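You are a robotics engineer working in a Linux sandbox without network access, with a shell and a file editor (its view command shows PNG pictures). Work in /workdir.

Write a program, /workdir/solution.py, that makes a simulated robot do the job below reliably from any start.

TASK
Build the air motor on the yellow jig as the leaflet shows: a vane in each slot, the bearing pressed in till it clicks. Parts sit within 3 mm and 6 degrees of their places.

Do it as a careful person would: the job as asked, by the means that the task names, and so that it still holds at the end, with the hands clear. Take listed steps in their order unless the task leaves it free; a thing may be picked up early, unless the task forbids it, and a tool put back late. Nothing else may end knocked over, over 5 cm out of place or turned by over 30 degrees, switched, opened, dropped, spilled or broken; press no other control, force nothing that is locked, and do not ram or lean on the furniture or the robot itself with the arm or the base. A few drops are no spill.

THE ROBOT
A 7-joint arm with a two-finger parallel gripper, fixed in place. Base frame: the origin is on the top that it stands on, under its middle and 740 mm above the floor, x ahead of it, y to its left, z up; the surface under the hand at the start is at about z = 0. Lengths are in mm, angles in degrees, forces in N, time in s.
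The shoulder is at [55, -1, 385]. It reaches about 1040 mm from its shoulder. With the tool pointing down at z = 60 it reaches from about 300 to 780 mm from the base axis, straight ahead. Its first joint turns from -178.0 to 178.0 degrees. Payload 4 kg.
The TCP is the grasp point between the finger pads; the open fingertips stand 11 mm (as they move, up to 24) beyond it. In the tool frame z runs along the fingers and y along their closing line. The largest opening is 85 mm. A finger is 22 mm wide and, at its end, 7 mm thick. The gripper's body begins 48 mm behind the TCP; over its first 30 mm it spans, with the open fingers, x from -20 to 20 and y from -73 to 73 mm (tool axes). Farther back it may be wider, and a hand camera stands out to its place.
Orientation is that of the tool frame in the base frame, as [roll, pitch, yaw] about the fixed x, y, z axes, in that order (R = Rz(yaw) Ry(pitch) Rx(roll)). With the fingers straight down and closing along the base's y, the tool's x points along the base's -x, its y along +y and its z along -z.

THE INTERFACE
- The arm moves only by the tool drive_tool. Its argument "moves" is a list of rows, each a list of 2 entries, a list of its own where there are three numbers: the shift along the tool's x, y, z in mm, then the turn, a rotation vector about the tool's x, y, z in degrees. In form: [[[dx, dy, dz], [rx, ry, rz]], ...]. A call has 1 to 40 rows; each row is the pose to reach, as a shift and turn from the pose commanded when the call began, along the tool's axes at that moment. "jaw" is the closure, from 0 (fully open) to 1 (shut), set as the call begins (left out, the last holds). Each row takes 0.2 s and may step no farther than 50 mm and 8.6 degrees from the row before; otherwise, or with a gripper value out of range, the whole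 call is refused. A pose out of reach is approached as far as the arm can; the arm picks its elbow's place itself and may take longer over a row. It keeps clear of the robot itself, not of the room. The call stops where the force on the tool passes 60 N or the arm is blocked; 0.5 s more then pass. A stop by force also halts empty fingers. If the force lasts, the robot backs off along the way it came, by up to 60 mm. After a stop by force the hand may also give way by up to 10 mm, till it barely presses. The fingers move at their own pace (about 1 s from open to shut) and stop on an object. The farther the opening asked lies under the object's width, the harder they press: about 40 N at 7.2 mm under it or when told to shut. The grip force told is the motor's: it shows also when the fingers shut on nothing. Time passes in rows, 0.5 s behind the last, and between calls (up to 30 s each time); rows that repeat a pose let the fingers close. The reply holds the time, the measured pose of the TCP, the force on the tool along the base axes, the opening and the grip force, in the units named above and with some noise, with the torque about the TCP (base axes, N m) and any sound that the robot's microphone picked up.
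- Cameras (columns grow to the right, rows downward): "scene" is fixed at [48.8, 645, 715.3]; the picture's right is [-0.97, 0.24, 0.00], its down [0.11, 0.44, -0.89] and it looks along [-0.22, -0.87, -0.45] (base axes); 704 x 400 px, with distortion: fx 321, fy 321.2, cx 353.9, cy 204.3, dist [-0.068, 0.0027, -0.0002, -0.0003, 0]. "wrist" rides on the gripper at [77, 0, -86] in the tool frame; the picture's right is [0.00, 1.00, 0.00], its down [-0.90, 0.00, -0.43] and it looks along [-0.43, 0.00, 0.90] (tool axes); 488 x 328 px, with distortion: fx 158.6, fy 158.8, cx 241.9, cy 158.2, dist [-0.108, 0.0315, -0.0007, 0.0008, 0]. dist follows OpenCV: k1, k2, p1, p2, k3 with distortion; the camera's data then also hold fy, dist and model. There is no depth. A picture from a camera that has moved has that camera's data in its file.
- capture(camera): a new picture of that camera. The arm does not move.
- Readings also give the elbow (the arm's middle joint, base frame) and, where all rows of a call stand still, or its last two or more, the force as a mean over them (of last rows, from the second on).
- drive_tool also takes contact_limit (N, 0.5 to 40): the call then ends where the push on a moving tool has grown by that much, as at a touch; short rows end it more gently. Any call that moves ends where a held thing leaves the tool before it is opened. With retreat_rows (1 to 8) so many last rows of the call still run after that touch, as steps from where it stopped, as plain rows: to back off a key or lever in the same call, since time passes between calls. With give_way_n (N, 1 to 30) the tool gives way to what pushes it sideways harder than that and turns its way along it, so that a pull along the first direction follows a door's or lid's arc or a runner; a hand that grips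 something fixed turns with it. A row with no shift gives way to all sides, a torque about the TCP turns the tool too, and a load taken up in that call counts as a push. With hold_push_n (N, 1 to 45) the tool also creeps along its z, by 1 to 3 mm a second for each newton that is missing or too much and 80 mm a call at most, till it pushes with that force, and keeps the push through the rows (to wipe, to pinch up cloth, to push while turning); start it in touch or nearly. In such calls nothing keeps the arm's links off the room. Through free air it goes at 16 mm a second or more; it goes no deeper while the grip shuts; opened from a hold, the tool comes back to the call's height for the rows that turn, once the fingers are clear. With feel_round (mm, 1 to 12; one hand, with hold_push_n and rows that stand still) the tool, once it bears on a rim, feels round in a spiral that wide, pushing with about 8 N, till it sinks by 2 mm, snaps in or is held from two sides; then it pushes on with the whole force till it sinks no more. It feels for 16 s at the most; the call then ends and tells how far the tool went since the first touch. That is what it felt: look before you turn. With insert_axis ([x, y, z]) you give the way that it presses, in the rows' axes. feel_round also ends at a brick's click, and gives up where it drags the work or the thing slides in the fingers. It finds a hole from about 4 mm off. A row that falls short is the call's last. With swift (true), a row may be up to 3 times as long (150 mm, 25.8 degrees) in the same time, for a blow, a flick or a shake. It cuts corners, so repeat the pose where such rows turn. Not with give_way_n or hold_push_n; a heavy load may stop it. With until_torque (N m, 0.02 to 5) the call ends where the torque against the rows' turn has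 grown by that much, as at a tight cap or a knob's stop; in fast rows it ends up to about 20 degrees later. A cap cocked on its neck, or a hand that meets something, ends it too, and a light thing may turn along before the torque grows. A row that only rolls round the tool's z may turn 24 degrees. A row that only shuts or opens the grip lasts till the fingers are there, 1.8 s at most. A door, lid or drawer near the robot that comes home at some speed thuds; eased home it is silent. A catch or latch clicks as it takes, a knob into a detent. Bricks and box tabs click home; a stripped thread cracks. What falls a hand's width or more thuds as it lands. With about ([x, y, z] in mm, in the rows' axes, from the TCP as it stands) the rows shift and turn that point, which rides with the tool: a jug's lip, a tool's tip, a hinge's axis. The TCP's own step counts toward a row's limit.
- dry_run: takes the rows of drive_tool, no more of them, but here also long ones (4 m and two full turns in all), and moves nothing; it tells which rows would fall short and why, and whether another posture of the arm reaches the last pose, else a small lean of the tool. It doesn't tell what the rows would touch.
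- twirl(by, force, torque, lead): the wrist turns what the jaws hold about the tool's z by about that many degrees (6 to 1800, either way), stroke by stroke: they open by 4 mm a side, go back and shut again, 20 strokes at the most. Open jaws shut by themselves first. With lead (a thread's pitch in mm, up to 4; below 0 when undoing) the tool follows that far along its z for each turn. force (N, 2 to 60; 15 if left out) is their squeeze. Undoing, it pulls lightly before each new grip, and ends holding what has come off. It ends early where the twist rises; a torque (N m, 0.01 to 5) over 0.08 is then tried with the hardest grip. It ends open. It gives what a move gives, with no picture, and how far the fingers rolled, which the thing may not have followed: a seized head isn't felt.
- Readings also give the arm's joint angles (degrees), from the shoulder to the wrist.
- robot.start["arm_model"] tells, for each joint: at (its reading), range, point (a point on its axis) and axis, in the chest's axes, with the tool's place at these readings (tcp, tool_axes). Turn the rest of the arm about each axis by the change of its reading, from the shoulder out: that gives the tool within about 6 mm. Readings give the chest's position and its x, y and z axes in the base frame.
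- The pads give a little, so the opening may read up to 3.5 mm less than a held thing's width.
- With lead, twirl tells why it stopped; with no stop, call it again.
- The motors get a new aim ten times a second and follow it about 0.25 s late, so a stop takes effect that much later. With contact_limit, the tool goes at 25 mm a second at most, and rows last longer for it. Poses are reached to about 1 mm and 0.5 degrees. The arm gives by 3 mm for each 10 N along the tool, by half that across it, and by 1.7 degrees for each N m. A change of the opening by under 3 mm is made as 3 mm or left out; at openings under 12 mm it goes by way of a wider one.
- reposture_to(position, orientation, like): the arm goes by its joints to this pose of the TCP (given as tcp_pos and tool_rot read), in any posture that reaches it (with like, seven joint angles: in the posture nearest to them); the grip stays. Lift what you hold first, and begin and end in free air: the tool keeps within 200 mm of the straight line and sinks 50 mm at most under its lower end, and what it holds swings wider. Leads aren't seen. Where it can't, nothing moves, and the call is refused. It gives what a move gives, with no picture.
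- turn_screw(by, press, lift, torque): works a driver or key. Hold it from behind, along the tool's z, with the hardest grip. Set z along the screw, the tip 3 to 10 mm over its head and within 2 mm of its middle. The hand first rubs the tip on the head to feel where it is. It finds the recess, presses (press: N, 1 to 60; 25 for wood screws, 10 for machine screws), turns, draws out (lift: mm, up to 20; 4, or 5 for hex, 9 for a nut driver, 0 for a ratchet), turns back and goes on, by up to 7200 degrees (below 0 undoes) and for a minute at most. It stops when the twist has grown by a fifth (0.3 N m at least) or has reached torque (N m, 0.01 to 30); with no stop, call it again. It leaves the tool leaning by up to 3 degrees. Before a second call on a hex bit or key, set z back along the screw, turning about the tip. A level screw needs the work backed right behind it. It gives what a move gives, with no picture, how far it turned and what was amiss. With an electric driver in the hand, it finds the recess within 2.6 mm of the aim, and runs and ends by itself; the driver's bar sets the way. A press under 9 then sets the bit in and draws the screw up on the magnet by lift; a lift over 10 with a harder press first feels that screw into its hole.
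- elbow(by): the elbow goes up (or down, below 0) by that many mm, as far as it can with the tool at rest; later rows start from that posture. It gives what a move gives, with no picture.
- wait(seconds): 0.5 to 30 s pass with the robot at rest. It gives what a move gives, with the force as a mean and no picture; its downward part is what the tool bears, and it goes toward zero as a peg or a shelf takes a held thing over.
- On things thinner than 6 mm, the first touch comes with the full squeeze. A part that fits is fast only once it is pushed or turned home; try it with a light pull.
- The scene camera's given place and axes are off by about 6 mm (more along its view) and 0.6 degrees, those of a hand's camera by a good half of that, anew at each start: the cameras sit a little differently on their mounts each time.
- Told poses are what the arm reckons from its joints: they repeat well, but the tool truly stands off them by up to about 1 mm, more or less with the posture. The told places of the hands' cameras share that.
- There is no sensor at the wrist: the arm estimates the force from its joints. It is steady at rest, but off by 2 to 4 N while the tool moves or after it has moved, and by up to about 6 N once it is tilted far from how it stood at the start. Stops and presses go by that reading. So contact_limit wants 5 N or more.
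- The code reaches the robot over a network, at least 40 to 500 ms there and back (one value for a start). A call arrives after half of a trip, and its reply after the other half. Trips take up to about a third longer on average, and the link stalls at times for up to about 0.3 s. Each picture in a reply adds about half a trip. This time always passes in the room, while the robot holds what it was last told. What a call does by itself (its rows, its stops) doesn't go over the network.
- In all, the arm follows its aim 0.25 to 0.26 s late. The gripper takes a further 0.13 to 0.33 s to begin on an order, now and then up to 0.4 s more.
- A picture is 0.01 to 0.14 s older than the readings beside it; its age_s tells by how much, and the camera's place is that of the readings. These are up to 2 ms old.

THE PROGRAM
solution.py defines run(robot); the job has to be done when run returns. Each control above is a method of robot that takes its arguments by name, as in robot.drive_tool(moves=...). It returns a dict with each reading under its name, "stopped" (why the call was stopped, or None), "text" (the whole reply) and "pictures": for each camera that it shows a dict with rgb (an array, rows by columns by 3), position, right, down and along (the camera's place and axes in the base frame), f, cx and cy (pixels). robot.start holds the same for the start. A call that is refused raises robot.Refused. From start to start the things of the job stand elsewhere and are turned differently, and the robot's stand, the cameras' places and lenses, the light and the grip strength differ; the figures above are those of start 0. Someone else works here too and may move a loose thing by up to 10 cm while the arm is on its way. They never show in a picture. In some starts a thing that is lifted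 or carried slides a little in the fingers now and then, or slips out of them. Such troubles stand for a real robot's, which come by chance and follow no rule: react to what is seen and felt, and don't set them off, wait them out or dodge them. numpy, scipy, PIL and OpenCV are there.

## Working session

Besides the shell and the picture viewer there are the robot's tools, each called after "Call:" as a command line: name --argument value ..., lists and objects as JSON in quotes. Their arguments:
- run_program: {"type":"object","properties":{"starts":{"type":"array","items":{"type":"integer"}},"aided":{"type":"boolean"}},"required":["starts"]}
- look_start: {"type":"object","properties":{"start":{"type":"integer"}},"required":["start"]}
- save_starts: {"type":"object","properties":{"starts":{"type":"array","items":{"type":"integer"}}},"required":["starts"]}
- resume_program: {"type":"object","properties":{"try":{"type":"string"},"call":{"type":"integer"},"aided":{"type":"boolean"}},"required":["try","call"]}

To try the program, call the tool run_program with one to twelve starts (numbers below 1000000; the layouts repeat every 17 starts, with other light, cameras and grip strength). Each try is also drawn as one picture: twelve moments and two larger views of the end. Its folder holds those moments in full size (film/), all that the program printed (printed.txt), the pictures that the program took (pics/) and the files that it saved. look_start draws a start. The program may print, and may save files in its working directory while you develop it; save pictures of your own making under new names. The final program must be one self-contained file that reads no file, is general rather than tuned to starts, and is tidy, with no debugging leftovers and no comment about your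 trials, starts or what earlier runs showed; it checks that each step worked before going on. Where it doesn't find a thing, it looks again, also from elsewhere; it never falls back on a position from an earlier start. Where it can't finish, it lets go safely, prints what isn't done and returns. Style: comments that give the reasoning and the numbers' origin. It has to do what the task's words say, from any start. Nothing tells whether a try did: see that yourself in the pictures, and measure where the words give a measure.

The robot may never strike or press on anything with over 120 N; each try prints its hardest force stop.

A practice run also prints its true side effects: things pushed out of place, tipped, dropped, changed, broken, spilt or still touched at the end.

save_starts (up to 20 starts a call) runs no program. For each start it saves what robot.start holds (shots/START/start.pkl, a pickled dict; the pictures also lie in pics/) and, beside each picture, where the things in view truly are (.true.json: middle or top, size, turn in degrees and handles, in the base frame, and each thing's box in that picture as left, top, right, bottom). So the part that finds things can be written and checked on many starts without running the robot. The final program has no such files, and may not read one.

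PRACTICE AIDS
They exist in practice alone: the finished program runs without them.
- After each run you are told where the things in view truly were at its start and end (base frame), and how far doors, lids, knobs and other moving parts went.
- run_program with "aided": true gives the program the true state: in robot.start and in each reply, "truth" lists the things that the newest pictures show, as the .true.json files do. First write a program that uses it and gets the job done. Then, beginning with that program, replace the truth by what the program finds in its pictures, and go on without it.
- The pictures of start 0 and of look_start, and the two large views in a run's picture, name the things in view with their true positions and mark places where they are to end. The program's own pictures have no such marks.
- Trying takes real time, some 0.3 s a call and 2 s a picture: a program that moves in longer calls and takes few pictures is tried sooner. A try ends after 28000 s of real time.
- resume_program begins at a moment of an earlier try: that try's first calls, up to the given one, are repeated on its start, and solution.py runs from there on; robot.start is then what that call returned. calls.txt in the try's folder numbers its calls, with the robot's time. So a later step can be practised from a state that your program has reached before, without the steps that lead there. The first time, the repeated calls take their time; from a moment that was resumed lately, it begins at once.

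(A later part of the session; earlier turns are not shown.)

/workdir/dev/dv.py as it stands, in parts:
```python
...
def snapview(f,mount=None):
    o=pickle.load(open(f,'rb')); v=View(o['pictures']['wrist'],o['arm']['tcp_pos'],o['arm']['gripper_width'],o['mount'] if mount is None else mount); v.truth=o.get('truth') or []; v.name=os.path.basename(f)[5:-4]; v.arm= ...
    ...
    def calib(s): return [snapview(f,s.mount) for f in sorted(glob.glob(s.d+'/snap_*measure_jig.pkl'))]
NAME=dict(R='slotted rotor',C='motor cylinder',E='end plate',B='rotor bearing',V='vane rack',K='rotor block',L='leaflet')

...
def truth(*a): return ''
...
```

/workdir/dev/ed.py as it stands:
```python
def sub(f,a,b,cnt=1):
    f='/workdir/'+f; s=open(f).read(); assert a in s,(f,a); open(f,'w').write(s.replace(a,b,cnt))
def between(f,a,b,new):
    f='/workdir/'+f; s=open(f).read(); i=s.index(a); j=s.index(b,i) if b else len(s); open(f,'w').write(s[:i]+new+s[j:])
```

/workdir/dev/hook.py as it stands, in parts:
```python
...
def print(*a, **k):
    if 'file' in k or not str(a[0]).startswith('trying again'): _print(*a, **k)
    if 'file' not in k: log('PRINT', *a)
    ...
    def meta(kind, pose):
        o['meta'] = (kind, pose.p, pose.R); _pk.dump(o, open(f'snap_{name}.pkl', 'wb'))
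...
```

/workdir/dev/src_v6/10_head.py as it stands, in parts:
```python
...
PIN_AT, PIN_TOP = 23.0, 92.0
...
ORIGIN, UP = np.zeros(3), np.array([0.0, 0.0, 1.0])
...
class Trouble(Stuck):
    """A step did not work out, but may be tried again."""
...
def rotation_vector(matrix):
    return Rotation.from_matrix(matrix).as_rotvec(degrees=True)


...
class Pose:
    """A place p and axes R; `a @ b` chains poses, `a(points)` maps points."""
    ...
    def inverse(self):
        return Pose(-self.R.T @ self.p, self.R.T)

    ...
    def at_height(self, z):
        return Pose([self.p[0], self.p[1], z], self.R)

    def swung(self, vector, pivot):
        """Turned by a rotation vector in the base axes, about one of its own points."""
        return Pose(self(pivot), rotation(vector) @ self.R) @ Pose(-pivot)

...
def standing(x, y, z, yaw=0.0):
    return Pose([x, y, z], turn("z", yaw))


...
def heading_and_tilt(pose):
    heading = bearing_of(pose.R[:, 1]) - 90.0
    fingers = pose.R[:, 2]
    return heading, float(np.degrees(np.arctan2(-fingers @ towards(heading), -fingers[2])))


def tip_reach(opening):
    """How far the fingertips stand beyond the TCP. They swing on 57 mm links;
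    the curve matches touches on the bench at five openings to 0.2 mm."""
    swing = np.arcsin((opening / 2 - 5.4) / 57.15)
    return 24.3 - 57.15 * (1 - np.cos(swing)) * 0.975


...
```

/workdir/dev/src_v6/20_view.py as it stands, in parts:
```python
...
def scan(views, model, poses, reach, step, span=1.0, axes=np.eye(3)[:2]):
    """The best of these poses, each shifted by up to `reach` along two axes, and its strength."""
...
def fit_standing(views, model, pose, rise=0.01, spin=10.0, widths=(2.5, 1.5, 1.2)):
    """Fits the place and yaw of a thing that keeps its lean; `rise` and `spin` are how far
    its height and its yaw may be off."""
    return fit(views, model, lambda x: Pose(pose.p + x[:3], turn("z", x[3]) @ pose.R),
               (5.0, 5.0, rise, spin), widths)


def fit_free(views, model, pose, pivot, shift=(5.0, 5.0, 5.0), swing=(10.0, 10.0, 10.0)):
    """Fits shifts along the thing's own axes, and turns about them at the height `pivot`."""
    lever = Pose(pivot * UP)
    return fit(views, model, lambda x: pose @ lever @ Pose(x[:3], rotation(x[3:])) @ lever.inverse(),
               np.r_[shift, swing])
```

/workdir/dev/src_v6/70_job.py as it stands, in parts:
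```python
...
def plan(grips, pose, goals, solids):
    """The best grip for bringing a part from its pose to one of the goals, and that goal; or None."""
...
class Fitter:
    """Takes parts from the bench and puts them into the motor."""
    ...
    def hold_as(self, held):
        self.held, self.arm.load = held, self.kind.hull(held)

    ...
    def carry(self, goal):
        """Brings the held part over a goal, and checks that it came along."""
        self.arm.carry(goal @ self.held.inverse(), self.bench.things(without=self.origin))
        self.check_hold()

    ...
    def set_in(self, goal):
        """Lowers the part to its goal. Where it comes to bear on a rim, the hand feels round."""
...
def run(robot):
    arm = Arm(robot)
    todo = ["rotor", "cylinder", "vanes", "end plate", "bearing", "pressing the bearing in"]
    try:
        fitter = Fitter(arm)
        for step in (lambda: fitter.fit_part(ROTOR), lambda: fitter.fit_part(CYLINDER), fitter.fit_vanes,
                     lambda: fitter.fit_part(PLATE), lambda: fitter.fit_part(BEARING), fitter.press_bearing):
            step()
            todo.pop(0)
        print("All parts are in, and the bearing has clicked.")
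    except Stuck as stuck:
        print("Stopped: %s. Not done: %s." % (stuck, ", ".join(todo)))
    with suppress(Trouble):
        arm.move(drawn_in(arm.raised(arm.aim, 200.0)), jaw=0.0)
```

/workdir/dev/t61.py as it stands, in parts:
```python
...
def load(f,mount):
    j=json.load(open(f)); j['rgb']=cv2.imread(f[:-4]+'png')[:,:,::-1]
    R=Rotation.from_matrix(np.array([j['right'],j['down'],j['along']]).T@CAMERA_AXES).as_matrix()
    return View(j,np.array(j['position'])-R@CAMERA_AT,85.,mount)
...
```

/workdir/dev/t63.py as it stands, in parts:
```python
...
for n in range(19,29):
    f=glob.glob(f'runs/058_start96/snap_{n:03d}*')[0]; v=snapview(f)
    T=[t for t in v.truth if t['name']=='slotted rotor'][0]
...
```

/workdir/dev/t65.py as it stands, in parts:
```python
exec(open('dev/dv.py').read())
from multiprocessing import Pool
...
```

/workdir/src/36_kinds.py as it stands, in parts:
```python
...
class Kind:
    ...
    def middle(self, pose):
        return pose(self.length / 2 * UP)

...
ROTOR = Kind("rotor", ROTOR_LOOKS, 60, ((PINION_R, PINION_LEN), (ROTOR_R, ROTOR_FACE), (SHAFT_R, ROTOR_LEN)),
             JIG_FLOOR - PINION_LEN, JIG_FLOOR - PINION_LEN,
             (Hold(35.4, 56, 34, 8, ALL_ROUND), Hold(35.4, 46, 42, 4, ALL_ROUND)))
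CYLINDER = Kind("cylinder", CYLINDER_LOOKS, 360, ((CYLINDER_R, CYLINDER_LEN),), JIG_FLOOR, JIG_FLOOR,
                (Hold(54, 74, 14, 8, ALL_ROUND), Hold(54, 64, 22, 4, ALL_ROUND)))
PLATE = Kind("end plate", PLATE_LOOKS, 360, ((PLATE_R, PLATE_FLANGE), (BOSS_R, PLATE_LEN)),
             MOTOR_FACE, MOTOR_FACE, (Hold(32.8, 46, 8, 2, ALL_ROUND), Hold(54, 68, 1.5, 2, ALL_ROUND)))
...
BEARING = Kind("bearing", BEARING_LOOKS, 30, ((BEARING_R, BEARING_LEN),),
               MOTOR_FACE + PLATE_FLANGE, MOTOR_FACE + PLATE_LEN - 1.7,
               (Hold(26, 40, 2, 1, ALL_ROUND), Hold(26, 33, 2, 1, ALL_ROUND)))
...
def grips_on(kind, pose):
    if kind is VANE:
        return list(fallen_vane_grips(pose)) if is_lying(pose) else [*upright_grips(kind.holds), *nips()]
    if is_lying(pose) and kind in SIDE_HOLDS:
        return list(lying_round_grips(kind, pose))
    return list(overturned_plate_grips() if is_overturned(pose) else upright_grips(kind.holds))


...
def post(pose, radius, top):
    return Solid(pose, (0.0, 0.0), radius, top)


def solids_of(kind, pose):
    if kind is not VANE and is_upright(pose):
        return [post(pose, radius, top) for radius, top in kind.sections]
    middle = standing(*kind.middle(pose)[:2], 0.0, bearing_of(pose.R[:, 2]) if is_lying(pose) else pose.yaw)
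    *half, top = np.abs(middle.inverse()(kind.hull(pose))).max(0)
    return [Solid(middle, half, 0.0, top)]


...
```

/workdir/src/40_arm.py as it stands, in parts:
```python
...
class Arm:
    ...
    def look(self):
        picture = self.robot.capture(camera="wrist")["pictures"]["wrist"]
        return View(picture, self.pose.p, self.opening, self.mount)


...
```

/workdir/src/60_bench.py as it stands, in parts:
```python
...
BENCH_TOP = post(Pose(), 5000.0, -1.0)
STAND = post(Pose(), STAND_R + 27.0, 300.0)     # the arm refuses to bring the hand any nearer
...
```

```bash
cd /workdir && cat > dev/t66.py <<'E'
exec(open('dev/dv.py').read())
F=sorted(glob.glob('runs/0[3-5]*/snap_*look_at_hold-set_in.pkl'))
F=[f for f in F if not ('058_start96' in f and int(f.split('snap_')[1][:3]) not in (20,21,22,120,162,163))]
K={k.name:k for k in (ROTOR,CYLINDER,PLATE,BEARING)}
N={'rotor': 'slotted rotor', 'cylinder': 'motor cylinder', 'end plate': 'end plate', 'bearing': 'rotor bearing'}
def one(f):
    o=pickle.load(open(f,'rb')); v=snapview(f); kind=K[o['meta'][0]]; exp=Pose(*o['meta'][1:])
    T=[t for t in v.truth if t['name']==N[kind.name]]
    if not T: return ''
    T=T[0]; tool=v.tool; out='%s %s %-5s tilt %2d:'%(f[5:16].replace('start',''),f.split('snap_')[1][:3],kind.name[:5],T['tilt'])
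    def rep(p,s):
        e=p.R.T@(T['centre']-kind.middle(p)); return ' | s%.2f t%2.0f r%.1f z%+.1f'%(s,np.degrees(np.arccos(p.R[2,2].clip(-1,1))),np.hypot(*e[:2]),e[2])
    edges=kind.looks[0].edges
    p,_=scan([v],edges,[exp],12.,.5,axes=np.array([UP,.1*tool.R[:,1]]))
    out+=rep(*fit_free([v],edges,p,kind.length,(.7,.7,2.),(1.,1.,2.)))
    for back in (4,8,14):
        pivot=exp.inverse()(tool((tip_reach(v.opening)-back)*UP))*UP
        poses=[exp.swung(a*tool.R[:,1],pivot) for a in range(-40,41,2)]
        p,_=scan([v],edges,poses,12.,.5,axes=np.array([UP,.1*tool.R[:,1]]))
        out+=rep(*fit_free([v],edges,p,kind.length,(.7,.7,2.),(1.,1.,2.)))
    return out
from multiprocessing import Pool
with Pool(2) as P: print('\n'.join(filter(None,P.map(one,F))))
E
time python3 dev/t66.py 2>&1 | grep -v Warn; sed -n 78,150p src/70_job.py
```

```text
030_1/ 020 rotor tilt  1: | s0.64 t 1 r0.2 z-0.3 | s0.64 t 1 r0.2 z-0.3 | s0.64 t 1 r0.2 z-0.3 | s0.64 t 1 r0.2 z-0.3
030_1/ 026 cylin tilt  0: | s0.85 t 1 r0.6 z-0.8 | s0.86 t 1 r0.7 z-0.6 | s0.86 t 2 r0.8 z-0.6 | s0.85 t 2 r0.8 z-0.5
030_17 028 cylin tilt  0: | s0.81 t 1 r0.6 z-0.5 | s0.80 t 2 r0.9 z-0.3 | s0.80 t 2 r0.9 z-0.2 | s0.81 t 2 r1.0 z-0.1
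030_17 029 cylin tilt  1: | s0.83 t 1 r0.2 z-1.2 | s0.83 t 1 r0.2 z-1.0 | s0.85 t 1 r0.2 z-1.0 | s0.84 t 1 r0.3 z-0.8
030_17 030 cylin tilt  0: | s0.86 t 1 r0.2 z-0.0 | s0.85 t 1 r0.3 z+0.1 | s0.86 t 1 r0.3 z+0.1 | s0.85 t 1 r0.4 z+0.2
040_23 039 cylin tilt  0: | s0.91 t 1 r0.1 z-0.1 | s0.91 t 1 r0.1 z-0.1 | s0.91 t 1 r0.1 z-0.1 | s0.91 t 1 r0.1 z-0.1
040_24 025 cylin tilt  0: | s0.88 t 1 r1.7 z-0.3 | s0.88 t 1 r1.7 z-0.3 | s0.88 t 1 r1.7 z-0.3 | s0.88 t 1 r1.7 z-0.3
041_31 020 rotor tilt  1: | s0.59 t 1 r0.6 z-0.5 | s0.57 t 3 r1.2 z+0.7 | s0.57 t 3 r1.2 z+0.6 | s0.64 t 2 r1.3 z-0.6
041_31 021 rotor tilt  2: | s0.63 t 2 r1.8 z-0.3 | s0.57 t 2 r0.7 z-0.2 | s0.58 t 2 r0.7 z-0.9 | s0.58 t 2 r0.5 z-1.1
041_35 020 rotor tilt  1: | s0.57 t 1 r0.7 z-1.1 | s0.57 t 1 r0.7 z-1.1 | s0.57 t 1 r0.7 z-1.1 | s0.57 t 1 r0.7 z-1.1
041_35 021 rotor tilt  1: | s0.61 t 3 r1.5 z-0.8 | s0.64 t 1 r1.0 z-0.3 | s0.61 t 3 r1.5 z-0.8 | s0.59 t 1 r1.1 z-0.8
042_33 020 rotor tilt  1: | s0.61 t 1 r0.6 z-1.6 | s0.69 t 5 r1.4 z-2.1 | s0.66 t 4 r1.7 z-0.8 | s0.66 t 3 r1.7 z-0.6
042_36 020 rotor tilt  0: | s0.55 t 0 r0.5 z-1.7 | s0.62 t 1 r0.3 z-2.8 | s0.59 t 2 r1.2 z-1.8 | s0.60 t 2 r1.1 z-1.8
042_36 021 rotor tilt  2: | s0.69 t 0 r0.6 z-1.7 | s0.66 t 2 r0.4 z-0.5 | s0.68 t 2 r0.4 z-0.7 | s0.69 t 2 r0.3 z-0.9
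042_41 020 rotor tilt  1: | s0.85 t 1 r0.7 z-0.6 | s0.84 t 1 r0.6 z-1.8 | s0.85 t 1 r0.7 z-0.6 | s0.83 t 1 r0.5 z-1.4
043_45 020 rotor tilt 19: | s0.47 t 2 r6.0 z-2.9 | s0.92 t19 r6.1 z+1.8 | s0.92 t19 r5.0 z+1.2 | s0.93 t19 r2.9 z+0.0
043_45 021 rotor tilt 29: | s0.34 t 1 r7.5 z-7.2 | s0.81 t28 r8.1 z+1.3 | s0.77 t27 r4.8 z+0.1 | s0.76 t28 r1.3 z-1.2
043_45 022 rotor tilt 29: | s0.31 t 1 r7.6 z-7.0 | s0.78 t29 r8.3 z+1.7 | s0.75 t28 r5.7 z+0.7 | s0.68 t27 r2.0 z-0.9
043_46 025 cylin tilt  0: | s0.80 t 1 r0.3 z-1.1 | s0.80 t 1 r0.3 z-1.1 | s0.80 t 1 r0.3 z-1.1 | s0.80 t 1 r0.3 z-1.1
043_51 020 rotor tilt  1: | s0.59 t 1 r1.4 z+0.6 | s0.66 t 3 r1.3 z+1.1 | s0.68 t 3 r1.2 z+1.0 | s0.68 t 3 r1.2 z+0.8
043_51 021 rotor tilt  1: | s0.69 t 1 r1.9 z+0.5 | s0.69 t 1 r1.9 z+0.5 | s0.69 t 1 r1.9 z+0.5 | s0.69 t 1 r1.9 z+0.5
045_61 020 rotor tilt  1: | s0.73 t 1 r1.1 z+0.1 | s0.73 t 1 r1.1 z+0.1 | s0.73 t 1 r1.1 z+0.1 | s0.71 t 2 r0.8 z-0.8
047_67 020 rotor tilt  1: | s0.75 t 1 r0.9 z+1.1 | s0.81 t 3 r0.7 z-0.7 | s0.81 t 3 r0.9 z-0.4 | s0.78 t 2 r1.2 z+0.7
048_77 031 rotor tilt 31: | s0.33 t 2 r1.3 z+3.7 | s0.77 t35 r4.8 z-3.4 | s0.70 t36 r9.9 z-7.6 | s0.56 t38 r15.0 z-9.6
048_77 032 rotor tilt 37: | s0.32 t 1 r2.6 z-0.8 | s0.76 t37 r3.9 z-3.2 | s0.70 t39 r9.5 z-6.8 | s0.29 t27 r0.8 z+10.8
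048_77 033 rotor tilt 35: | s0.36 t 1 r1.4 z+1.7 | s0.76 t37 r2.7 z-0.7 | s0.73 t38 r8.9 z-5.3 | s0.37 t39 r14.4 z-8.0
048_77 061 cylin tilt  0: | s0.85 t 2 r1.2 z+1.6 | s0.83 t 3 r1.4 z+1.7 | s0.88 t 3 r1.4 z+1.7 | s0.87 t 3 r1.5 z+1.8
049_67 020 rotor tilt  1: | s0.80 t 1 r0.9 z+0.7 | s0.78 t 1 r0.3 z-0.5 | s0.79 t 1 r0.5 z-0.2 | s0.81 t 1 r0.7 z+0.0
058_96 020 rotor tilt 19: | s0.49 t 1 r2.6 z-4.8 | s0.75 t19 r3.1 z+0.8 | s0.71 t18 r2.2 z+0.2 | s0.66 t18 r0.2 z-1.1
058_96 021 rotor tilt 25: | s0.39 t 1 r4.3 z-8.3 | s0.75 t22 r4.5 z+0.6 | s0.75 t22 r2.5 z-0.3 | s0.67 t21 r1.0 z-2.2
058_96 022 rotor tilt 33: | s0.28 t 1 r4.9 z-9.1 | s0.73 t31 r7.2 z+0.7 | s0.68 t32 r4.9 z+0.2 | s0.63 t33 r0.8 z-1.5
058_96 120 end p tilt  7: | s0.77 t 6 r0.3 z-0.4 | s0.80 t 7 r0.8 z-1.2 | s0.79 t 7 r0.9 z-1.4 | s0.78 t 8 r1.6 z-2.1
058_96 162 end p tilt  9: | s0.63 t 4 r1.5 z+2.1 | s0.74 t 8 r1.1 z+0.9 | s0.75 t 7 r1.2 z+1.5 | s0.75 t 6 r1.4 z+1.8
058_96 163 end p tilt 17: | s0.52 t 1 r1.7 z+4.5 | s0.83 t17 r0.5 z+0.1 | s0.83 t18 r1.1 z-1.0 | s0.34 t24 r1.6 z+16.9
            raise Missed("the fingers didn't shut on the " + kind.name)
        if kind is not VANE and is_upright(pose):       # of others too little shows between the fingers
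            self.look_at_hold(first=True)

    def look_at_hold(self, first=False):
        """Measures the part in the fingers, where it may have been pushed or have slid."""
        view = self.arm.look()
        tool, kind = self.arm.pose, self.kind
        expected = tool @ self.held
        edges = kind.looks[0].edges
        if first:       # it still stands on the bench
            pose, _ = scan([view], edges, [expected], 3.0, 0.5)
            pose, share = fit_standing([view], edges, pose, spin=3.0)
        else:
            pose, _ = scan([view], edges, [expected], 12.0, 0.5, axes=np.array([UP, 0.1 * tool.R[:, 1]]))
            pose, share = fit_free([view], edges, pose, kind.length, (0.7, 0.7, 2.0), (1.0, 1.0, 2.0))
        log('  hold', 'first' if first else 'hover', 'share %.2f' % share, 'shift', tool.R.T @ (pose.p - expected.p), 'turn', Rotation.from_matrix(tool.R.T @ pose.R @ expected.R.T @ tool.R).as_rotvec(degrees=True), truth(view, kind, expected))  # dev
        view.meta(kind.name, expected)  # dev
        # Up in the air one picture is less sure, so only a clear slide is taken over.
        if share > 0.6 and (first or np.linalg.norm(kind.middle(pose) - kind.middle(expected)) > 2.0):
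            self.hold_as(tool.inverse() @ pose)

    def carry(self, goal):
        """Brings the held part over a goal, and checks that it came along."""
        self.arm.carry(goal @ self.held.inverse(), self.bench.things(without=self.origin))
        self.check_hold()

    def let_go(self):
        """Opens and rises, and notes where to look for the part."""
        arm, bench, kind = self.arm, self.bench, self.kind
        bench.guesses[kind] = [arm.pose @ self.held if self.holding() else self.origin]
        bench.left_at_jig = kind is not VANE and self.held is not None and apart(arm.pose.p, bench.jig.p) < 80.0
        self.held, arm.load = None, np.zeros((0, 3))
        arm.jaws(self.grip.opening)
        arm.move(arm.raised(arm.aim))

    def set_down(self, goal):
        self.carry(goal)
        self.arm.lower(goal.shifted(-2.0 * UP) @ self.held.inverse())
        self.let_go()

    def back_out(self):
        """After a failure, a part that is still held goes back to where it was, or else straight down."""
        arm = self.arm
        if self.holding():
            with suppress(Trouble):
                return self.set_down(self.origin)
        if self.holding():
            arm.lower(arm.aim.shifted(-arm.aim(arm.load)[:, 2].min() * UP))
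        self.let_go()

    def set_in(self, goal):
        """Lowers the part to its goal. Where it comes to bear on a rim, the hand feels round."""
        arm, kind = self.arm, self.kind
        # Brought in a little to the back, the rotor need not be lifted over the dowel pin.
        self.carry(goal.shifted(20.0 * self.bench.jig.R[:, 1]) if kind is ROTOR else goal)
        for spin in (0.0, 2.5, -2.5):
            target = goal @ standing(0, 0, -1.5, spin) @ self.held.inverse()
            left = arm.lower(target) - 1.5
            log('set_in', kind.name, spin, 'left %.1f' % left, 'err', (arm.pose.p - target.p)[:2], 'F', arm.reply['wrist_force'])  # dev
            for _ in range(2):
                if left > 2.5 and self.holding():
                    arm.feel_round(3.0, 8.0)
                    before, left = left, arm.pose.p[2] - target.p[2] - 1.5
                    log('  left %.1f' % left, 'err', (arm.pose.p - target.p)[:2])  # dev
                    if before - left < 2.0:
                        break
            self.check_hold()
            if left < 2.5:
                return self.let_go()
            arm.lift(4.0)
            self.look_at_hold()
        raise Trouble("the %s doesn't go in" % kind.name)
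real	1m2.330s
user	1m33.721s
sys	0m12.342s
```

```bash
cd /workdir && python3 - <<'E'
exec(open('dev/ed.py').read())
f='src/70_job.py'
sub(f,"self.look_at_hold(first=True)","self.look_at_grip()")
between(f,"    def look_at_hold(self, first=False):","    def carry(self, goal):",'''    def look_at_grip(self):
        """Measures the part anew where it stands, as the fingers may have pushed it."""
        view, tool, edges = self.arm.look(), self.arm.pose, self.kind.looks[0].edges
        pose, share = fit_standing([view], edges, scan([view], edges, [tool @ self.held], 3.0, 0.5)[0], spin=3.0)
        log('  hold first share %.2f' % share, truth(view, self.kind, pose))  # dev
        if share > 0.6:
            self.hold_as(tool.inverse() @ pose)

    def look_at_hold(self):
        """Sees whether the part has slid down between the pads or pivoted on them. Up in the air
        one picture is less sure, so only a clear change counts. A pivoted part is known to
        2 degrees but only to several mm: enough to set it down and take it anew."""
        view, tool, kind = self.arm.look(), self.arm.pose, self.kind
        expected, closing, edges = tool @ self.held, tool.R[:, 1], kind.looks[0].edges

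        def slid_from(poses, step):
            pose, _ = scan([view], edges, poses, 12.0, step, axes=np.array([UP, 0.1 * closing]))
            return fit_free([view], edges, pose, kind.length, (0.7, 0.7, 2.0), (1.0, 1.0, 2.0))
        pivots = [self.held.inverse()((tip_reach(self.grip.width) - back) * UP) * UP for back in (0, 8, 16)]
        pivoted, pivoted_share = slid_from([expected.swung(angle * closing, pivot) for pivot in pivots
                                            for angle in range(-40, 41, 4) if abs(angle) > 4], 1.0)
        pose, share = slid_from([expected], 0.5)
        log('  hold hover share %.2f / %.2f' % (share, pivoted_share), 'shift', tool.R.T @ (pose.p - expected.p), 'pivot', rotation_vector(pivoted.R @ expected.R.T) @ closing, truth(view, kind, expected))  # dev
        view.meta(kind.name, expected)  # dev
        if pivoted_share > max(share + 0.15, 0.6):
            self.hold_as(tool.inverse() @ pivoted)
            raise Trouble("the %s has turned in the fingers" % kind.name)
        if share > 0.5 and np.linalg.norm(kind.middle(pose) - kind.middle(expected)) > 2.0:
            self.hold_as(tool.inverse() @ pose)

''')
E
cat > dev/t67.py <<'E'
exec(open('dev/dv.py').read())
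from types import SimpleNamespace as NS
F=sorted(glob.glob('runs/0[3-5]*/snap_*look_at_hold-set_in.pkl'))
F=[f for f in F if not ('058_start96' in f and int(f.split('snap_')[1][:3]) not in (20,21,22,120,161,162,163))]
K={k.name:k for k in (ROTOR,CYLINDER,PLATE,BEARING)}
N={'rotor': 'slotted rotor', 'cylinder': 'motor cylinder', 'end plate': 'end plate', 'bearing': 'rotor bearing'}
last=[]
def log(*a): last[:]=[a[0][-11:]]
def one(f):
    o=pickle.load(open(f,'rb')); v=snapview(f); kind=K[o['meta'][0]]; exp=Pose(*o['meta'][1:]); v.meta=lambda *a:0
    T=[t for t in v.truth if t['name']==N[kind.name]][0]
    x=Fitter.__new__(Fitter); x.arm=NS(look=lambda:v,pose=v.tool,load=None); x.kind=kind; x.held=v.tool.inverse()@exp; x.grip=NS(width=v.opening)
    r=''
    try: x.look_at_hold()
    except Trouble: r='TURNED'
    p=v.tool@x.held; e=p.R.T@(T['centre']-kind.middle(p))
    return '%s %s %-5s tilt %2d: %s t%2.0f r%.1f z%+.1f %s'%(f[5:16].replace('start',''),f.split('snap_')[1][:3],kind.name[:5],T['tilt'],last[0],np.degrees(np.arccos(p.R[2,2].clip(-1,1))),np.hypot(*e[:2]),e[2],r)
from multiprocessing import Pool
with Pool(2) as P: print('\n'.join(P.map(one,F)))
J=standing(450.57,-183.8,0,134.887+180)
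goals=[J@standing(0,0,BEARING.release,y) for y in range(0,360,30)]
solids=[BENCH_TOP,STAND,post(J@Pose([0,-PIN_AT,0]),1.75,PIN_TOP)]+solids_of(PLATE,J.at_height(PLATE.home))+solids_of(ROTOR,J.at_height(ROTOR.home))
for p in [(677.5,-372.7),(413,-400),(300,-100),(780,-400)]:
    pose=standing(*p,0); g,goal=plan(grips_on(BEARING,pose),pose,goals,solids); t=pose@g.pose
    print(p,g.opening,np.round(heading_and_tilt(t)),t.p.round(1))
E
python3 dev/t67.py 2>&1 | grep -v Warn
```

```text
030_1/ 020 rotor tilt  1: 0.64 / 0.69 t 1 r0.2 z-0.3 
030_1/ 026 cylin tilt  0: 0.85 / 0.83 t 1 r0.6 z-0.8 
030_17 028 cylin tilt  0: 0.81 / 0.66 t 1 r1.2 z+0.2 
030_17 029 cylin tilt  1: 0.83 / 0.58 t 1 r0.9 z+0.0 
030_17 030 cylin tilt  0: 0.86 / 0.60 t 0 r0.7 z+0.9 
040_23 039 cylin tilt  0: 0.91 / 0.53 t 1 r0.1 z-0.1 
040_24 025 cylin tilt  0: 0.88 / 0.55 t 1 r1.7 z-0.3 
041_31 020 rotor tilt  1: 0.59 / 0.64 t 1 r0.6 z-0.5 
041_31 021 rotor tilt  2: 0.63 / 0.56 t 2 r1.8 z-0.3 
041_35 020 rotor tilt  1: 0.57 / 0.69 t 1 r0.7 z-1.1 
041_35 021 rotor tilt  1: 0.61 / 0.59 t 3 r1.5 z-0.8 
042_33 020 rotor tilt  1: 0.61 / 0.64 t 1 r0.6 z-1.6 
042_36 020 rotor tilt  0: 0.55 / 0.72 t 7 r1.0 z-4.8 TURNED
042_36 021 rotor tilt  2: 0.69 / 0.57 t 0 r0.6 z-1.7 
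042_41 020 rotor tilt  1: 0.85 / 0.78 t 1 r0.7 z-0.6 
043_45 020 rotor tilt 19: 0.47 / 0.94 t18 r4.3 z+0.7 TURNED
043_45 021 rotor tilt 29: 0.34 / 0.79 t26 r4.1 z-0.2 TURNED
043_45 022 rotor tilt 29: 0.31 / 0.80 t28 r10.5 z+2.4 TURNED
043_46 025 cylin tilt  0: 0.80 / 0.52 t 1 r0.3 z-1.1 
043_51 020 rotor tilt  1: 0.59 / 0.67 t 1 r1.4 z+0.6 
043_51 021 rotor tilt  1: 0.69 / 0.68 t 1 r1.9 z+0.5 
045_61 020 rotor tilt  1: 0.73 / 0.69 t 1 r1.1 z+0.1 
047_67 020 rotor tilt  1: 0.75 / 0.79 t 1 r0.9 z+1.1 
048_77 031 rotor tilt 31: 0.33 / 0.83 t32 r0.9 z-1.2 TURNED
048_77 032 rotor tilt 37: 0.32 / 0.90 t36 r0.3 z-0.4 TURNED
048_77 033 rotor tilt 35: 0.36 / 0.88 t35 r0.8 z+1.4 TURNED
048_77 061 cylin tilt  0: 0.85 / 0.79 t 2 r1.2 z+1.6 
049_67 020 rotor tilt  1: 0.80 / 0.67 t 1 r0.9 z+0.7 
058_96 020 rotor tilt 19: 0.49 / 0.71 t20 r2.3 z+0.5 TURNED
058_96 021 rotor tilt 25: 0.39 / 0.72 t24 r7.1 z+2.2 TURNED
058_96 022 rotor tilt 33: 0.28 / 0.73 t32 r10.0 z+1.5 TURNED
058_96 120 end p tilt  7: 0.77 / 0.79 t 0 r0.5 z-1.9 
058_96 161 end p tilt  8: 0.72 / 0.73 t 1 r0.7 z+1.5 
058_96 162 end p tilt  9: 0.63 / 0.74 t 0 r0.9 z+2.2 
058_96 163 end p tilt 17: 0.52 / 0.81 t17 r0.4 z+0.7 TURNED
(677.5, -372.7) 40 [-210.   10.] [ 678.4 -373.2   27.4]
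(413, -400) 40 [-225.    0.] [ 413.  -400.    25.8]
(300, -100) 40 [-195.  -10.] [299.  -99.7  27.4]
(780, -400) 40 [-195.   30.] [ 776.  -398.9   28.1]
```

```bash
cd /workdir && ls src && wc -l src/*.py && cat dev/mk.sh dev/final.sh && cat dev/ed.py && grep -n "def look_at_grip" -A 95 src/*.py
```

```text
10_head.py
20_view.py
30_jig.py
35_parts.py
36_kinds.py
37_chart.py
40_arm.py
50_setup.py
60_bench.py
70_job.py
   190 src/10_head.py
   278 src/20_view.py
    95 src/30_jig.py
   105 src/35_parts.py
   222 src/36_kinds.py
   100 src/37_chart.py
   208 src/40_arm.py
    64 src/50_setup.py
   311 src/60_bench.py
   472 src/70_job.py
  2045 total
#!/bin/bash
# usage: mk.sh [experiment file]  -> solution.py with dev hooks
cd /workdir; cat src/[1-8]*.py dev/hook.py $1 > solution.py; python3 -m py_compile solution.py && echo built
#!/bin/bash
# final build: no dev lines, no hook
cd /workdir; cat src/[1-8]*.py | grep -v '# dev$' > solution.py; python3 -m py_compile solution.py && echo built final; grep -n 'log(\|truth\|# dev' solution.py
def sub(f,a,b,cnt=1):
    f='/workdir/'+f; s=open(f).read(); assert a in s,(f,a); open(f,'w').write(s.replace(a,b,cnt))
def between(f,a,b,new):
    f='/workdir/'+f; s=open(f).read(); i=s.index(a); j=s.index(b,i) if b else len(s); open(f,'w').write(s[:i]+new+s[j:])
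src/70_job.py:82:    def look_at_grip(self):
src/70_job.py-83-        """Measures the part anew where it stands, as the fingers may have pushed it."""
src/70_job.py-84-        view, tool, edges = self.arm.look(), self.arm.pose, self.kind.looks[0].edges
src/70_job.py-85-        pose, share = fit_standing([view], edges, scan([view], edges, [tool @ self.held], 3.0, 0.5)[0], spin=3.0)
src/70_job.py-86-        log('  hold first share %.2f' % share, truth(view, self.kind, pose))  # dev
src/70_job.py-87-        if share > 0.6:
src/70_job.py-88-            self.hold_as(tool.inverse() @ pose)
src/70_job.py-89-
src/70_job.py-90-    def look_at_hold(self):
src/70_job.py-91-        """Sees whether the part has slid down between the pads or pivoted on them. Up in the air
src/70_job.py-92-        one picture is less sure, so only a clear change counts. A pivoted part is known to
src/70_job.py-93-        2 degrees but only to several mm: enough to set it down and take it anew."""
src/70_job.py-94-        view, tool, kind = self.arm.look(), self.arm.pose, self.kind
src/70_job.py-95-        expected, closing, edges = tool @ self.held, tool.R[:, 1], kind.looks[0].edges
src/70_job.py-96-
src/70_job.py-97-        def slid_from(poses, step):
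src/70_job.py-98-            pose, _ = scan([view], edges, poses, 12.0, step, axes=np.array([UP, 0.1 * closing]))
src/70_job.py-99-            return fit_free([view], edges, pose, kind.length, (0.7, 0.7, 2.0), (1.0, 1.0, 2.0))
src/70_job.py-100-        pivots = [self.held.inverse()((tip_reach(self.grip.width) - back) * UP) * UP for back in (0, 8, 16)]
src/70_job.py-101-        pivoted, pivoted_share = slid_from([expected.swung(angle * closing, pivot) for pivot in pivots
src/70_job.py-102-                                            for angle in range(-40, 41, 4) if abs(angle) > 4], 1.0)
src/70_job.py-103-        pose, share = slid_from([expected], 0.5)
src/70_job.py-104-        log('  hold hover share %.2f / %.2f' % (share, pivoted_share), 'shift', tool.R.T @ (pose.p - expected.p), 'pivot', rotation_vector(pivoted.R @ expected.R.T) @ closing, truth(view, kind, expected))  # dev
src/70_job.py-105-        view.meta(kind.name, expected)  # dev
src/70_job.py-106-        if pivoted_share > max(share + 0.15, 0.6):
src/70_job.py-107-            self.hold_as(tool.inverse() @ pivoted)
src/70_job.py-108-            raise Trouble("the %s has turned in the fingers" % kind.name)
src/70_job.py-109-        if share > 0.5 and np.linalg.norm(kind.middle(pose) - kind.middle(expected)) > 2.0:
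src/70_job.py-110-            self.hold_as(tool.inverse() @ pose)
src/70_job.py-111-
src/70_job.py-112-    def carry(self, goal):
src/70_job.py-113-        """Brings the held part over a goal, and checks that it came along."""
src/70_job.py-114-        self.arm.carry(goal @ self.held.inverse(), self.bench.things(without=self.origin))
src/70_job.py-115-        self.check_hold()
src/70_job.py-116-
src/70_job.py-117-    def let_go(self):
src/70_job.py-118-        """Opens and rises, and notes where to look for the part."""
src/70_job.py-119-        arm, bench, kind = self.arm, self.bench, self.kind
src/70_job.py-120-        bench.guesses[kind] = [arm.pose @ self.held if self.holding() else self.origin]
src/70_job.py-121-        bench.left_at_jig = kind is not VANE and self.held is not None and apart(arm.pose.p, bench.jig.p) < 80.0
src/70_job.py-122-        self.held, arm.load = None, np.zeros((0, 3))
src/70_job.py-123-        arm.jaws(self.grip.opening)
src/70_job.py-124-        arm.move(arm.raised(arm.aim))
src/70_job.py-125-
src/70_job.py-126-    def set_down(self, goal):
src/70_job.py-127-        self.carry(goal)
src/70_job.py-128-        self.arm.lower(goal.shifted(-2.0 * UP) @ self.held.inverse())
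src/70_job.py-129-        self.let_go()
src/70_job.py-130-
src/70_job.py-131-    def back_out(self):
src/70_job.py-132-        """After a failure, a part that is still held goes back to where it was, or else straight down."""
src/70_job.py-133-        arm = self.arm
src/70_job.py-134-        if self.holding():
src/70_job.py-135-            with suppress(Trouble):
src/70_job.py-136-                return self.set_down(self.origin)
src/70_job.py-137-        if self.holding():
src/70_job.py-138-            arm.lower(arm.aim.shifted(-arm.aim(arm.load)[:, 2].min() * UP))
src/70_job.py-139-        self.let_go()
src/70_job.py-140-
src/70_job.py-141-    def set_in(self, goal):
src/70_job.py-142-        """Lowers the part to its goal. Where it comes to bear on a rim, the hand feels round."""
src/70_job.py-143-        arm, kind = self.arm, self.kind
src/70_job.py-144-        # Brought in a little to the back, the rotor need not be lifted over the dowel pin.
src/70_job.py-145-        self.carry(goal.shifted(20.0 * self.bench.jig.R[:, 1]) if kind is ROTOR else goal)
src/70_job.py-146-        for spin in (0.0, 2.5, -2.5):
src/70_job.py-147-            target = goal @ standing(0, 0, -1.5, spin) @ self.held.inverse()
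src/70_job.py-148-            left = arm.lower(target) - 1.5
src/70_job.py-149-            log('set_in', kind.name, spin, 'left %.1f' % left, 'err', (arm.pose.p - target.p)[:2], 'F', arm.reply['wrist_force'])  # dev
src/70_job.py-150-            for _ in range(2):
src/70_job.py-151-                if left > 2.5 and self.holding():
src/70_job.py-152-                    arm.feel_round(3.0, 8.0)
src/70_job.py-153-                    before, left = left, arm.pose.p[2] - target.p[2] - 1.5
src/70_job.py-154-                    log('  left %.1f' % left, 'err', (arm.pose.p - target.p)[:2])  # dev
src/70_job.py-155-                    if before - left < 2.0:
src/70_job.py-156-                        break
src/70_job.py-157-            self.check_hold()
src/70_job.py-158-            if left < 2.5:
src/70_job.py-159-                return self.let_go()
src/70_job.py-160-            arm.lift(4.0)
src/70_job.py-161-            self.look_at_hold()
src/70_job.py-162-        raise Trouble("the %s doesn't go in" % kind.name)
src/70_job.py-163-
src/70_job.py-164-    def tap_in(self, goal):
src/70_job.py-165-        """Tries a vane at a slot and, while it lands on the lip, a little to each side."""
src/70_job.py-166-        arm = self.arm
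src/70_job.py-167-        self.carry(goal)
src/70_job.py-168-        for along, across in TAPS:
src/70_job.py-169-            target = goal @ Pose([along, across, 0.0]) @ self.held.inverse()
src/70_job.py-170-            left = arm.lower(target)
src/70_job.py-171-            log('tap', (along, across), 'z %.0f' % goal.p[2], 'left %.1f' % left, 'F', goal.R.T @ arm.reply['wrist_force'])  # dev
src/70_job.py-172-            self.check_hold()
src/70_job.py-173-            if left < 5.0:      # on the lip it would be 9 at least
src/70_job.py-174-                return self.let_go()
src/70_job.py-175-            arm.lift(3.0)
src/70_job.py-176-        raise Trouble("the vane doesn't go into its slot")
src/70_job.py-177-
```

```bash
cd /workdir && cat dev/t67.py && md5sum solution.py dev/final_a.py && diff -r dev/src_v6 src | head -300
```

```text
exec(open('dev/dv.py').read())
from types import SimpleNamespace as NS
F=sorted(glob.glob('runs/0[3-5]*/snap_*look_at_hold-set_in.pkl'))
F=[f for f in F if not ('058_start96' in f and int(f.split('snap_')[1][:3]) not in (20,21,22,120,161,162,163))]
K={k.name:k for k in (ROTOR,CYLINDER,PLATE,BEARING)}
N={'rotor': 'slotted rotor', 'cylinder': 'motor cylinder', 'end plate': 'end plate', 'bearing': 'rotor bearing'}
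last=[]
def log(*a): last[:]=[a[0][-11:]]
def one(f):
    o=pickle.load(open(f,'rb')); v=snapview(f); kind=K[o['meta'][0]]; exp=Pose(*o['meta'][1:]); v.meta=lambda *a:0
    T=[t for t in v.truth if t['name']==N[kind.name]][0]
    x=Fitter.__new__(Fitter); x.arm=NS(look=lambda:v,pose=v.tool,load=None); x.kind=kind; x.held=v.tool.inverse()@exp; x.grip=NS(width=v.opening)
    r=''
    try: x.look_at_hold()
    except Trouble: r='TURNED'
    p=v.tool@x.held; e=p.R.T@(T['centre']-kind.middle(p))
    return '%s %s %-5s tilt %2d: %s t%2.0f r%.1f z%+.1f %s'%(f[5:16].replace('start',''),f.split('snap_')[1][:3],kind.name[:5],T['tilt'],last[0],np.degrees(np.arccos(p.R[2,2].clip(-1,1))),np.hypot(*e[:2]),e[2],r)
from multiprocessing import Pool
with Pool(2) as P: print('\n'.join(P.map(one,F)))
J=standing(450.57,-183.8,0,134.887+180)
goals=[J@standing(0,0,BEARING.release,y) for y in range(0,360,30)]
solids=[BENCH_TOP,STAND,post(J@Pose([0,-PIN_AT,0]),1.75,PIN_TOP)]+solids_of(PLATE,J.at_height(PLATE.home))+solids_of(ROTOR,J.at_height(ROTOR.home))
for p in [(677.5,-372.7),(413,-400),(300,-100),(780,-400)]:
    pose=standing(*p,0); g,goal=plan(grips_on(BEARING,pose),pose,goals,solids); t=pose@g.pose
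    print(p,g.opening,np.round(heading_and_tilt(t)),t.p.round(1))
a448407bee61d836a12c944508ee64d9  solution.py
a448407bee61d836a12c944508ee64d9  dev/final_a.py
diff -r dev/src_v6/36_kinds.py src/36_kinds.py
42,43c42
< # The fingers have to end above the jig's rim (47) for the rotor and the cylinder, and above the
< # plate's boss (95) for the bearing, which is therefore only started by hand.
---
> # The fingers have to end above the jig's rim (47) for the rotor and the cylinder.
50a50,51
> # The pads ride up over a bearing unless they cover about 4.5 of its 8, so they are set to cover 5 to 6.
> # They end just above the plate's boss, so the bearing is only started in that, and drops from there.
52,53c53,54
<                MOTOR_FACE + PLATE_FLANGE, MOTOR_FACE + PLATE_LEN - 2.5,
<                (Hold(26, 40, 3, 1.5, ALL_ROUND), Hold(26, 33, 3, 1.5, ALL_ROUND)))
---
>                MOTOR_FACE + PLATE_FLANGE, MOTOR_FACE + PLATE_LEN - 1.7,
>                (Hold(26, 40, 2, 1, ALL_ROUND), Hold(26, 33, 2, 1, ALL_ROUND)))
65a67
> ROTOR_REVERSED = Pose((PINION_LEN + ROTOR_FACE) * UP, turn("x", 180.0))     # its body stays in place
diff -r dev/src_v6/40_arm.py src/40_arm.py
130a131,135
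>                 log('  rest', self.pose.p - self.aim.p, round(np.linalg.norm(rotation_vector(self.pose.R.T @ self.aim.R)), 1), 'RESYNC' * int(differ(self.pose, self.aim, 1.5, 1.5)))  # dev
>                 # At rest in free air the tool is within about 1 of the commanded pose. If it seems
>                 # not to be, a push has left that pose beyond the measured one, and `aim` is wrong.
>                 if differ(self.pose, self.aim, 1.5, 1.5):
>                     self.aim = self.pose
diff -r dev/src_v6/60_bench.py src/60_bench.py
256c256,278
<     return [fit_level(views, kind, edges, best_turn(views, kind, edges, level, 3.0)), (pose, share - 0.1)]
---
>     level, level_share = fit_level(views, kind, edges, best_turn(views, kind, edges, level, 3.0))
>     return [(level, level_share + look.credit), (pose, share + look.credit - 0.1)]
> 
> 
> def shaft_shine(views, pose):
>     """How bright it is where this pose puts the rotor's shaft. The shaft's bare steel shows
>     at 170 to 280; the dark pinion at 80 upright, and at up to 140 lying down."""
>     points = [[x, y, z] for x in (-2, 2) for y in (-2, 2) for z in np.linspace(ROTOR_FACE + 5, ROTOR_LEN, 6)]
>     return np.percentile(np.nan_to_num([view.values("r", pose(points)) for view in views]), 80)
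> 
> 
> def right_way_round(views, fits):
>     """A rotor's edges fit nearly as well end for end, so its bright shaft has to decide.
>     If the best fit has it lying the wrong way round, it is measured anew from its other end."""
>     def is_reversed(pose):
>         return is_lying(pose) and shaft_shine(views, pose @ ROTOR_REVERSED) > shaft_shine(views, pose)
> 
>     best, _ = max(fits, key=lambda found: found[1])
>     if is_reversed(best):
>         shaft = (best @ ROTOR_REVERSED)(SHAFT_MIDDLE * UP)
>         fits = measure_tumbled(views, ROTOR, ROTOR.looks[1], np.r_[shaft[:2], ROTOR.hull(best)[:, 2].min()])
>     return [(pose, share if shaft_shine(views, pose) > 140.0 and not is_reversed(pose) else 0.0)
>             for pose, share in fits]
265,266c287,288
<             fits += [(pose, share + look.credit) for pose, share in measure_tumbled(views, kind, look, ground)]
<     return fits
---
>             fits += measure_tumbled(views, kind, look, ground)
>     return right_way_round(views, fits) if kind is ROTOR else fits
diff -r dev/src_v6/70_job.py src/70_job.py
80c80
<             self.look_at_hold(first=True)
---
>             self.look_at_grip()
82,94c82,104
<     def look_at_hold(self, first=False):
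<         """Measures the part in the fingers, where it may have been pushed or have slid."""
<         view = self.arm.look()
<         tool, kind = self.arm.pose, self.kind
<         expected = tool @ self.held
<         edges = kind.looks[0].edges
<         if first:       # it still stands on the bench
<             pose, _ = scan([view], edges, [expected], 3.0, 0.5)
<             pose, share = fit_standing([view], edges, pose, spin=3.0)
<         else:
<             pose, _ = scan([view], edges, [expected], 12.0, 0.5, axes=np.array([UP, 0.1 * tool.R[:, 1]]))
<             pose, share = fit_free([view], edges, pose, kind.length, (0.7, 0.7, 2.0), (1.0, 1.0, 2.0))
<         log('  hold', 'first' if first else 'hover', 'share %.2f' % share, 'shift', tool.R.T @ (pose.p - expected.p), 'turn', Rotation.from_matrix(tool.R.T @ pose.R @ expected.R.T @ tool.R).as_rotvec(degrees=True), truth(view, kind, expected))  # dev
---
>     def look_at_grip(self):
>         """Measures the part anew where it stands, as the fingers may have pushed it."""
>         view, tool, edges = self.arm.look(), self.arm.pose, self.kind.looks[0].edges
>         pose, share = fit_standing([view], edges, scan([view], edges, [tool @ self.held], 3.0, 0.5)[0], spin=3.0)
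>         log('  hold first share %.2f' % share, truth(view, self.kind, pose))  # dev
>         if share > 0.6:
>             self.hold_as(tool.inverse() @ pose)
> 
>     def look_at_hold(self):
>         """Sees whether the part has slid down between the pads or pivoted on them. Up in the air
>         one picture is less sure, so only a clear change counts. A pivoted part is known to
>         2 degrees but only to several mm: enough to set it down and take it anew."""
>         view, tool, kind = self.arm.look(), self.arm.pose, self.kind
>         expected, closing, edges = tool @ self.held, tool.R[:, 1], kind.looks[0].edges
> 
>         def slid_from(poses, step):
>             pose, _ = scan([view], edges, poses, 12.0, step, axes=np.array([UP, 0.1 * closing]))
>             return fit_free([view], edges, pose, kind.length, (0.7, 0.7, 2.0), (1.0, 1.0, 2.0))
>         pivots = [self.held.inverse()((tip_reach(self.grip.width) - back) * UP) * UP for back in (0, 8, 16)]
>         pivoted, pivoted_share = slid_from([expected.swung(angle * closing, pivot) for pivot in pivots
>                                             for angle in range(-40, 41, 4) if abs(angle) > 4], 1.0)
>         pose, share = slid_from([expected], 0.5)
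>         log('  hold hover share %.2f / %.2f' % (share, pivoted_share), 'shift', tool.R.T @ (pose.p - expected.p), 'pivot', rotation_vector(pivoted.R @ expected.R.T) @ closing, truth(view, kind, expected))  # dev
96,97c106,109
<         # Up in the air one picture is less sure, so only a clear slide is taken over.
<         if share > 0.6 and (first or np.linalg.norm(kind.middle(pose) - kind.middle(expected)) > 2.0):
---
>         if pivoted_share > max(share + 0.15, 0.6):
>             self.hold_as(tool.inverse() @ pivoted)
>             raise Trouble("the %s has turned in the fingers" % kind.name)
>         if share > 0.5 and np.linalg.norm(kind.middle(pose) - kind.middle(expected)) > 2.0:
```

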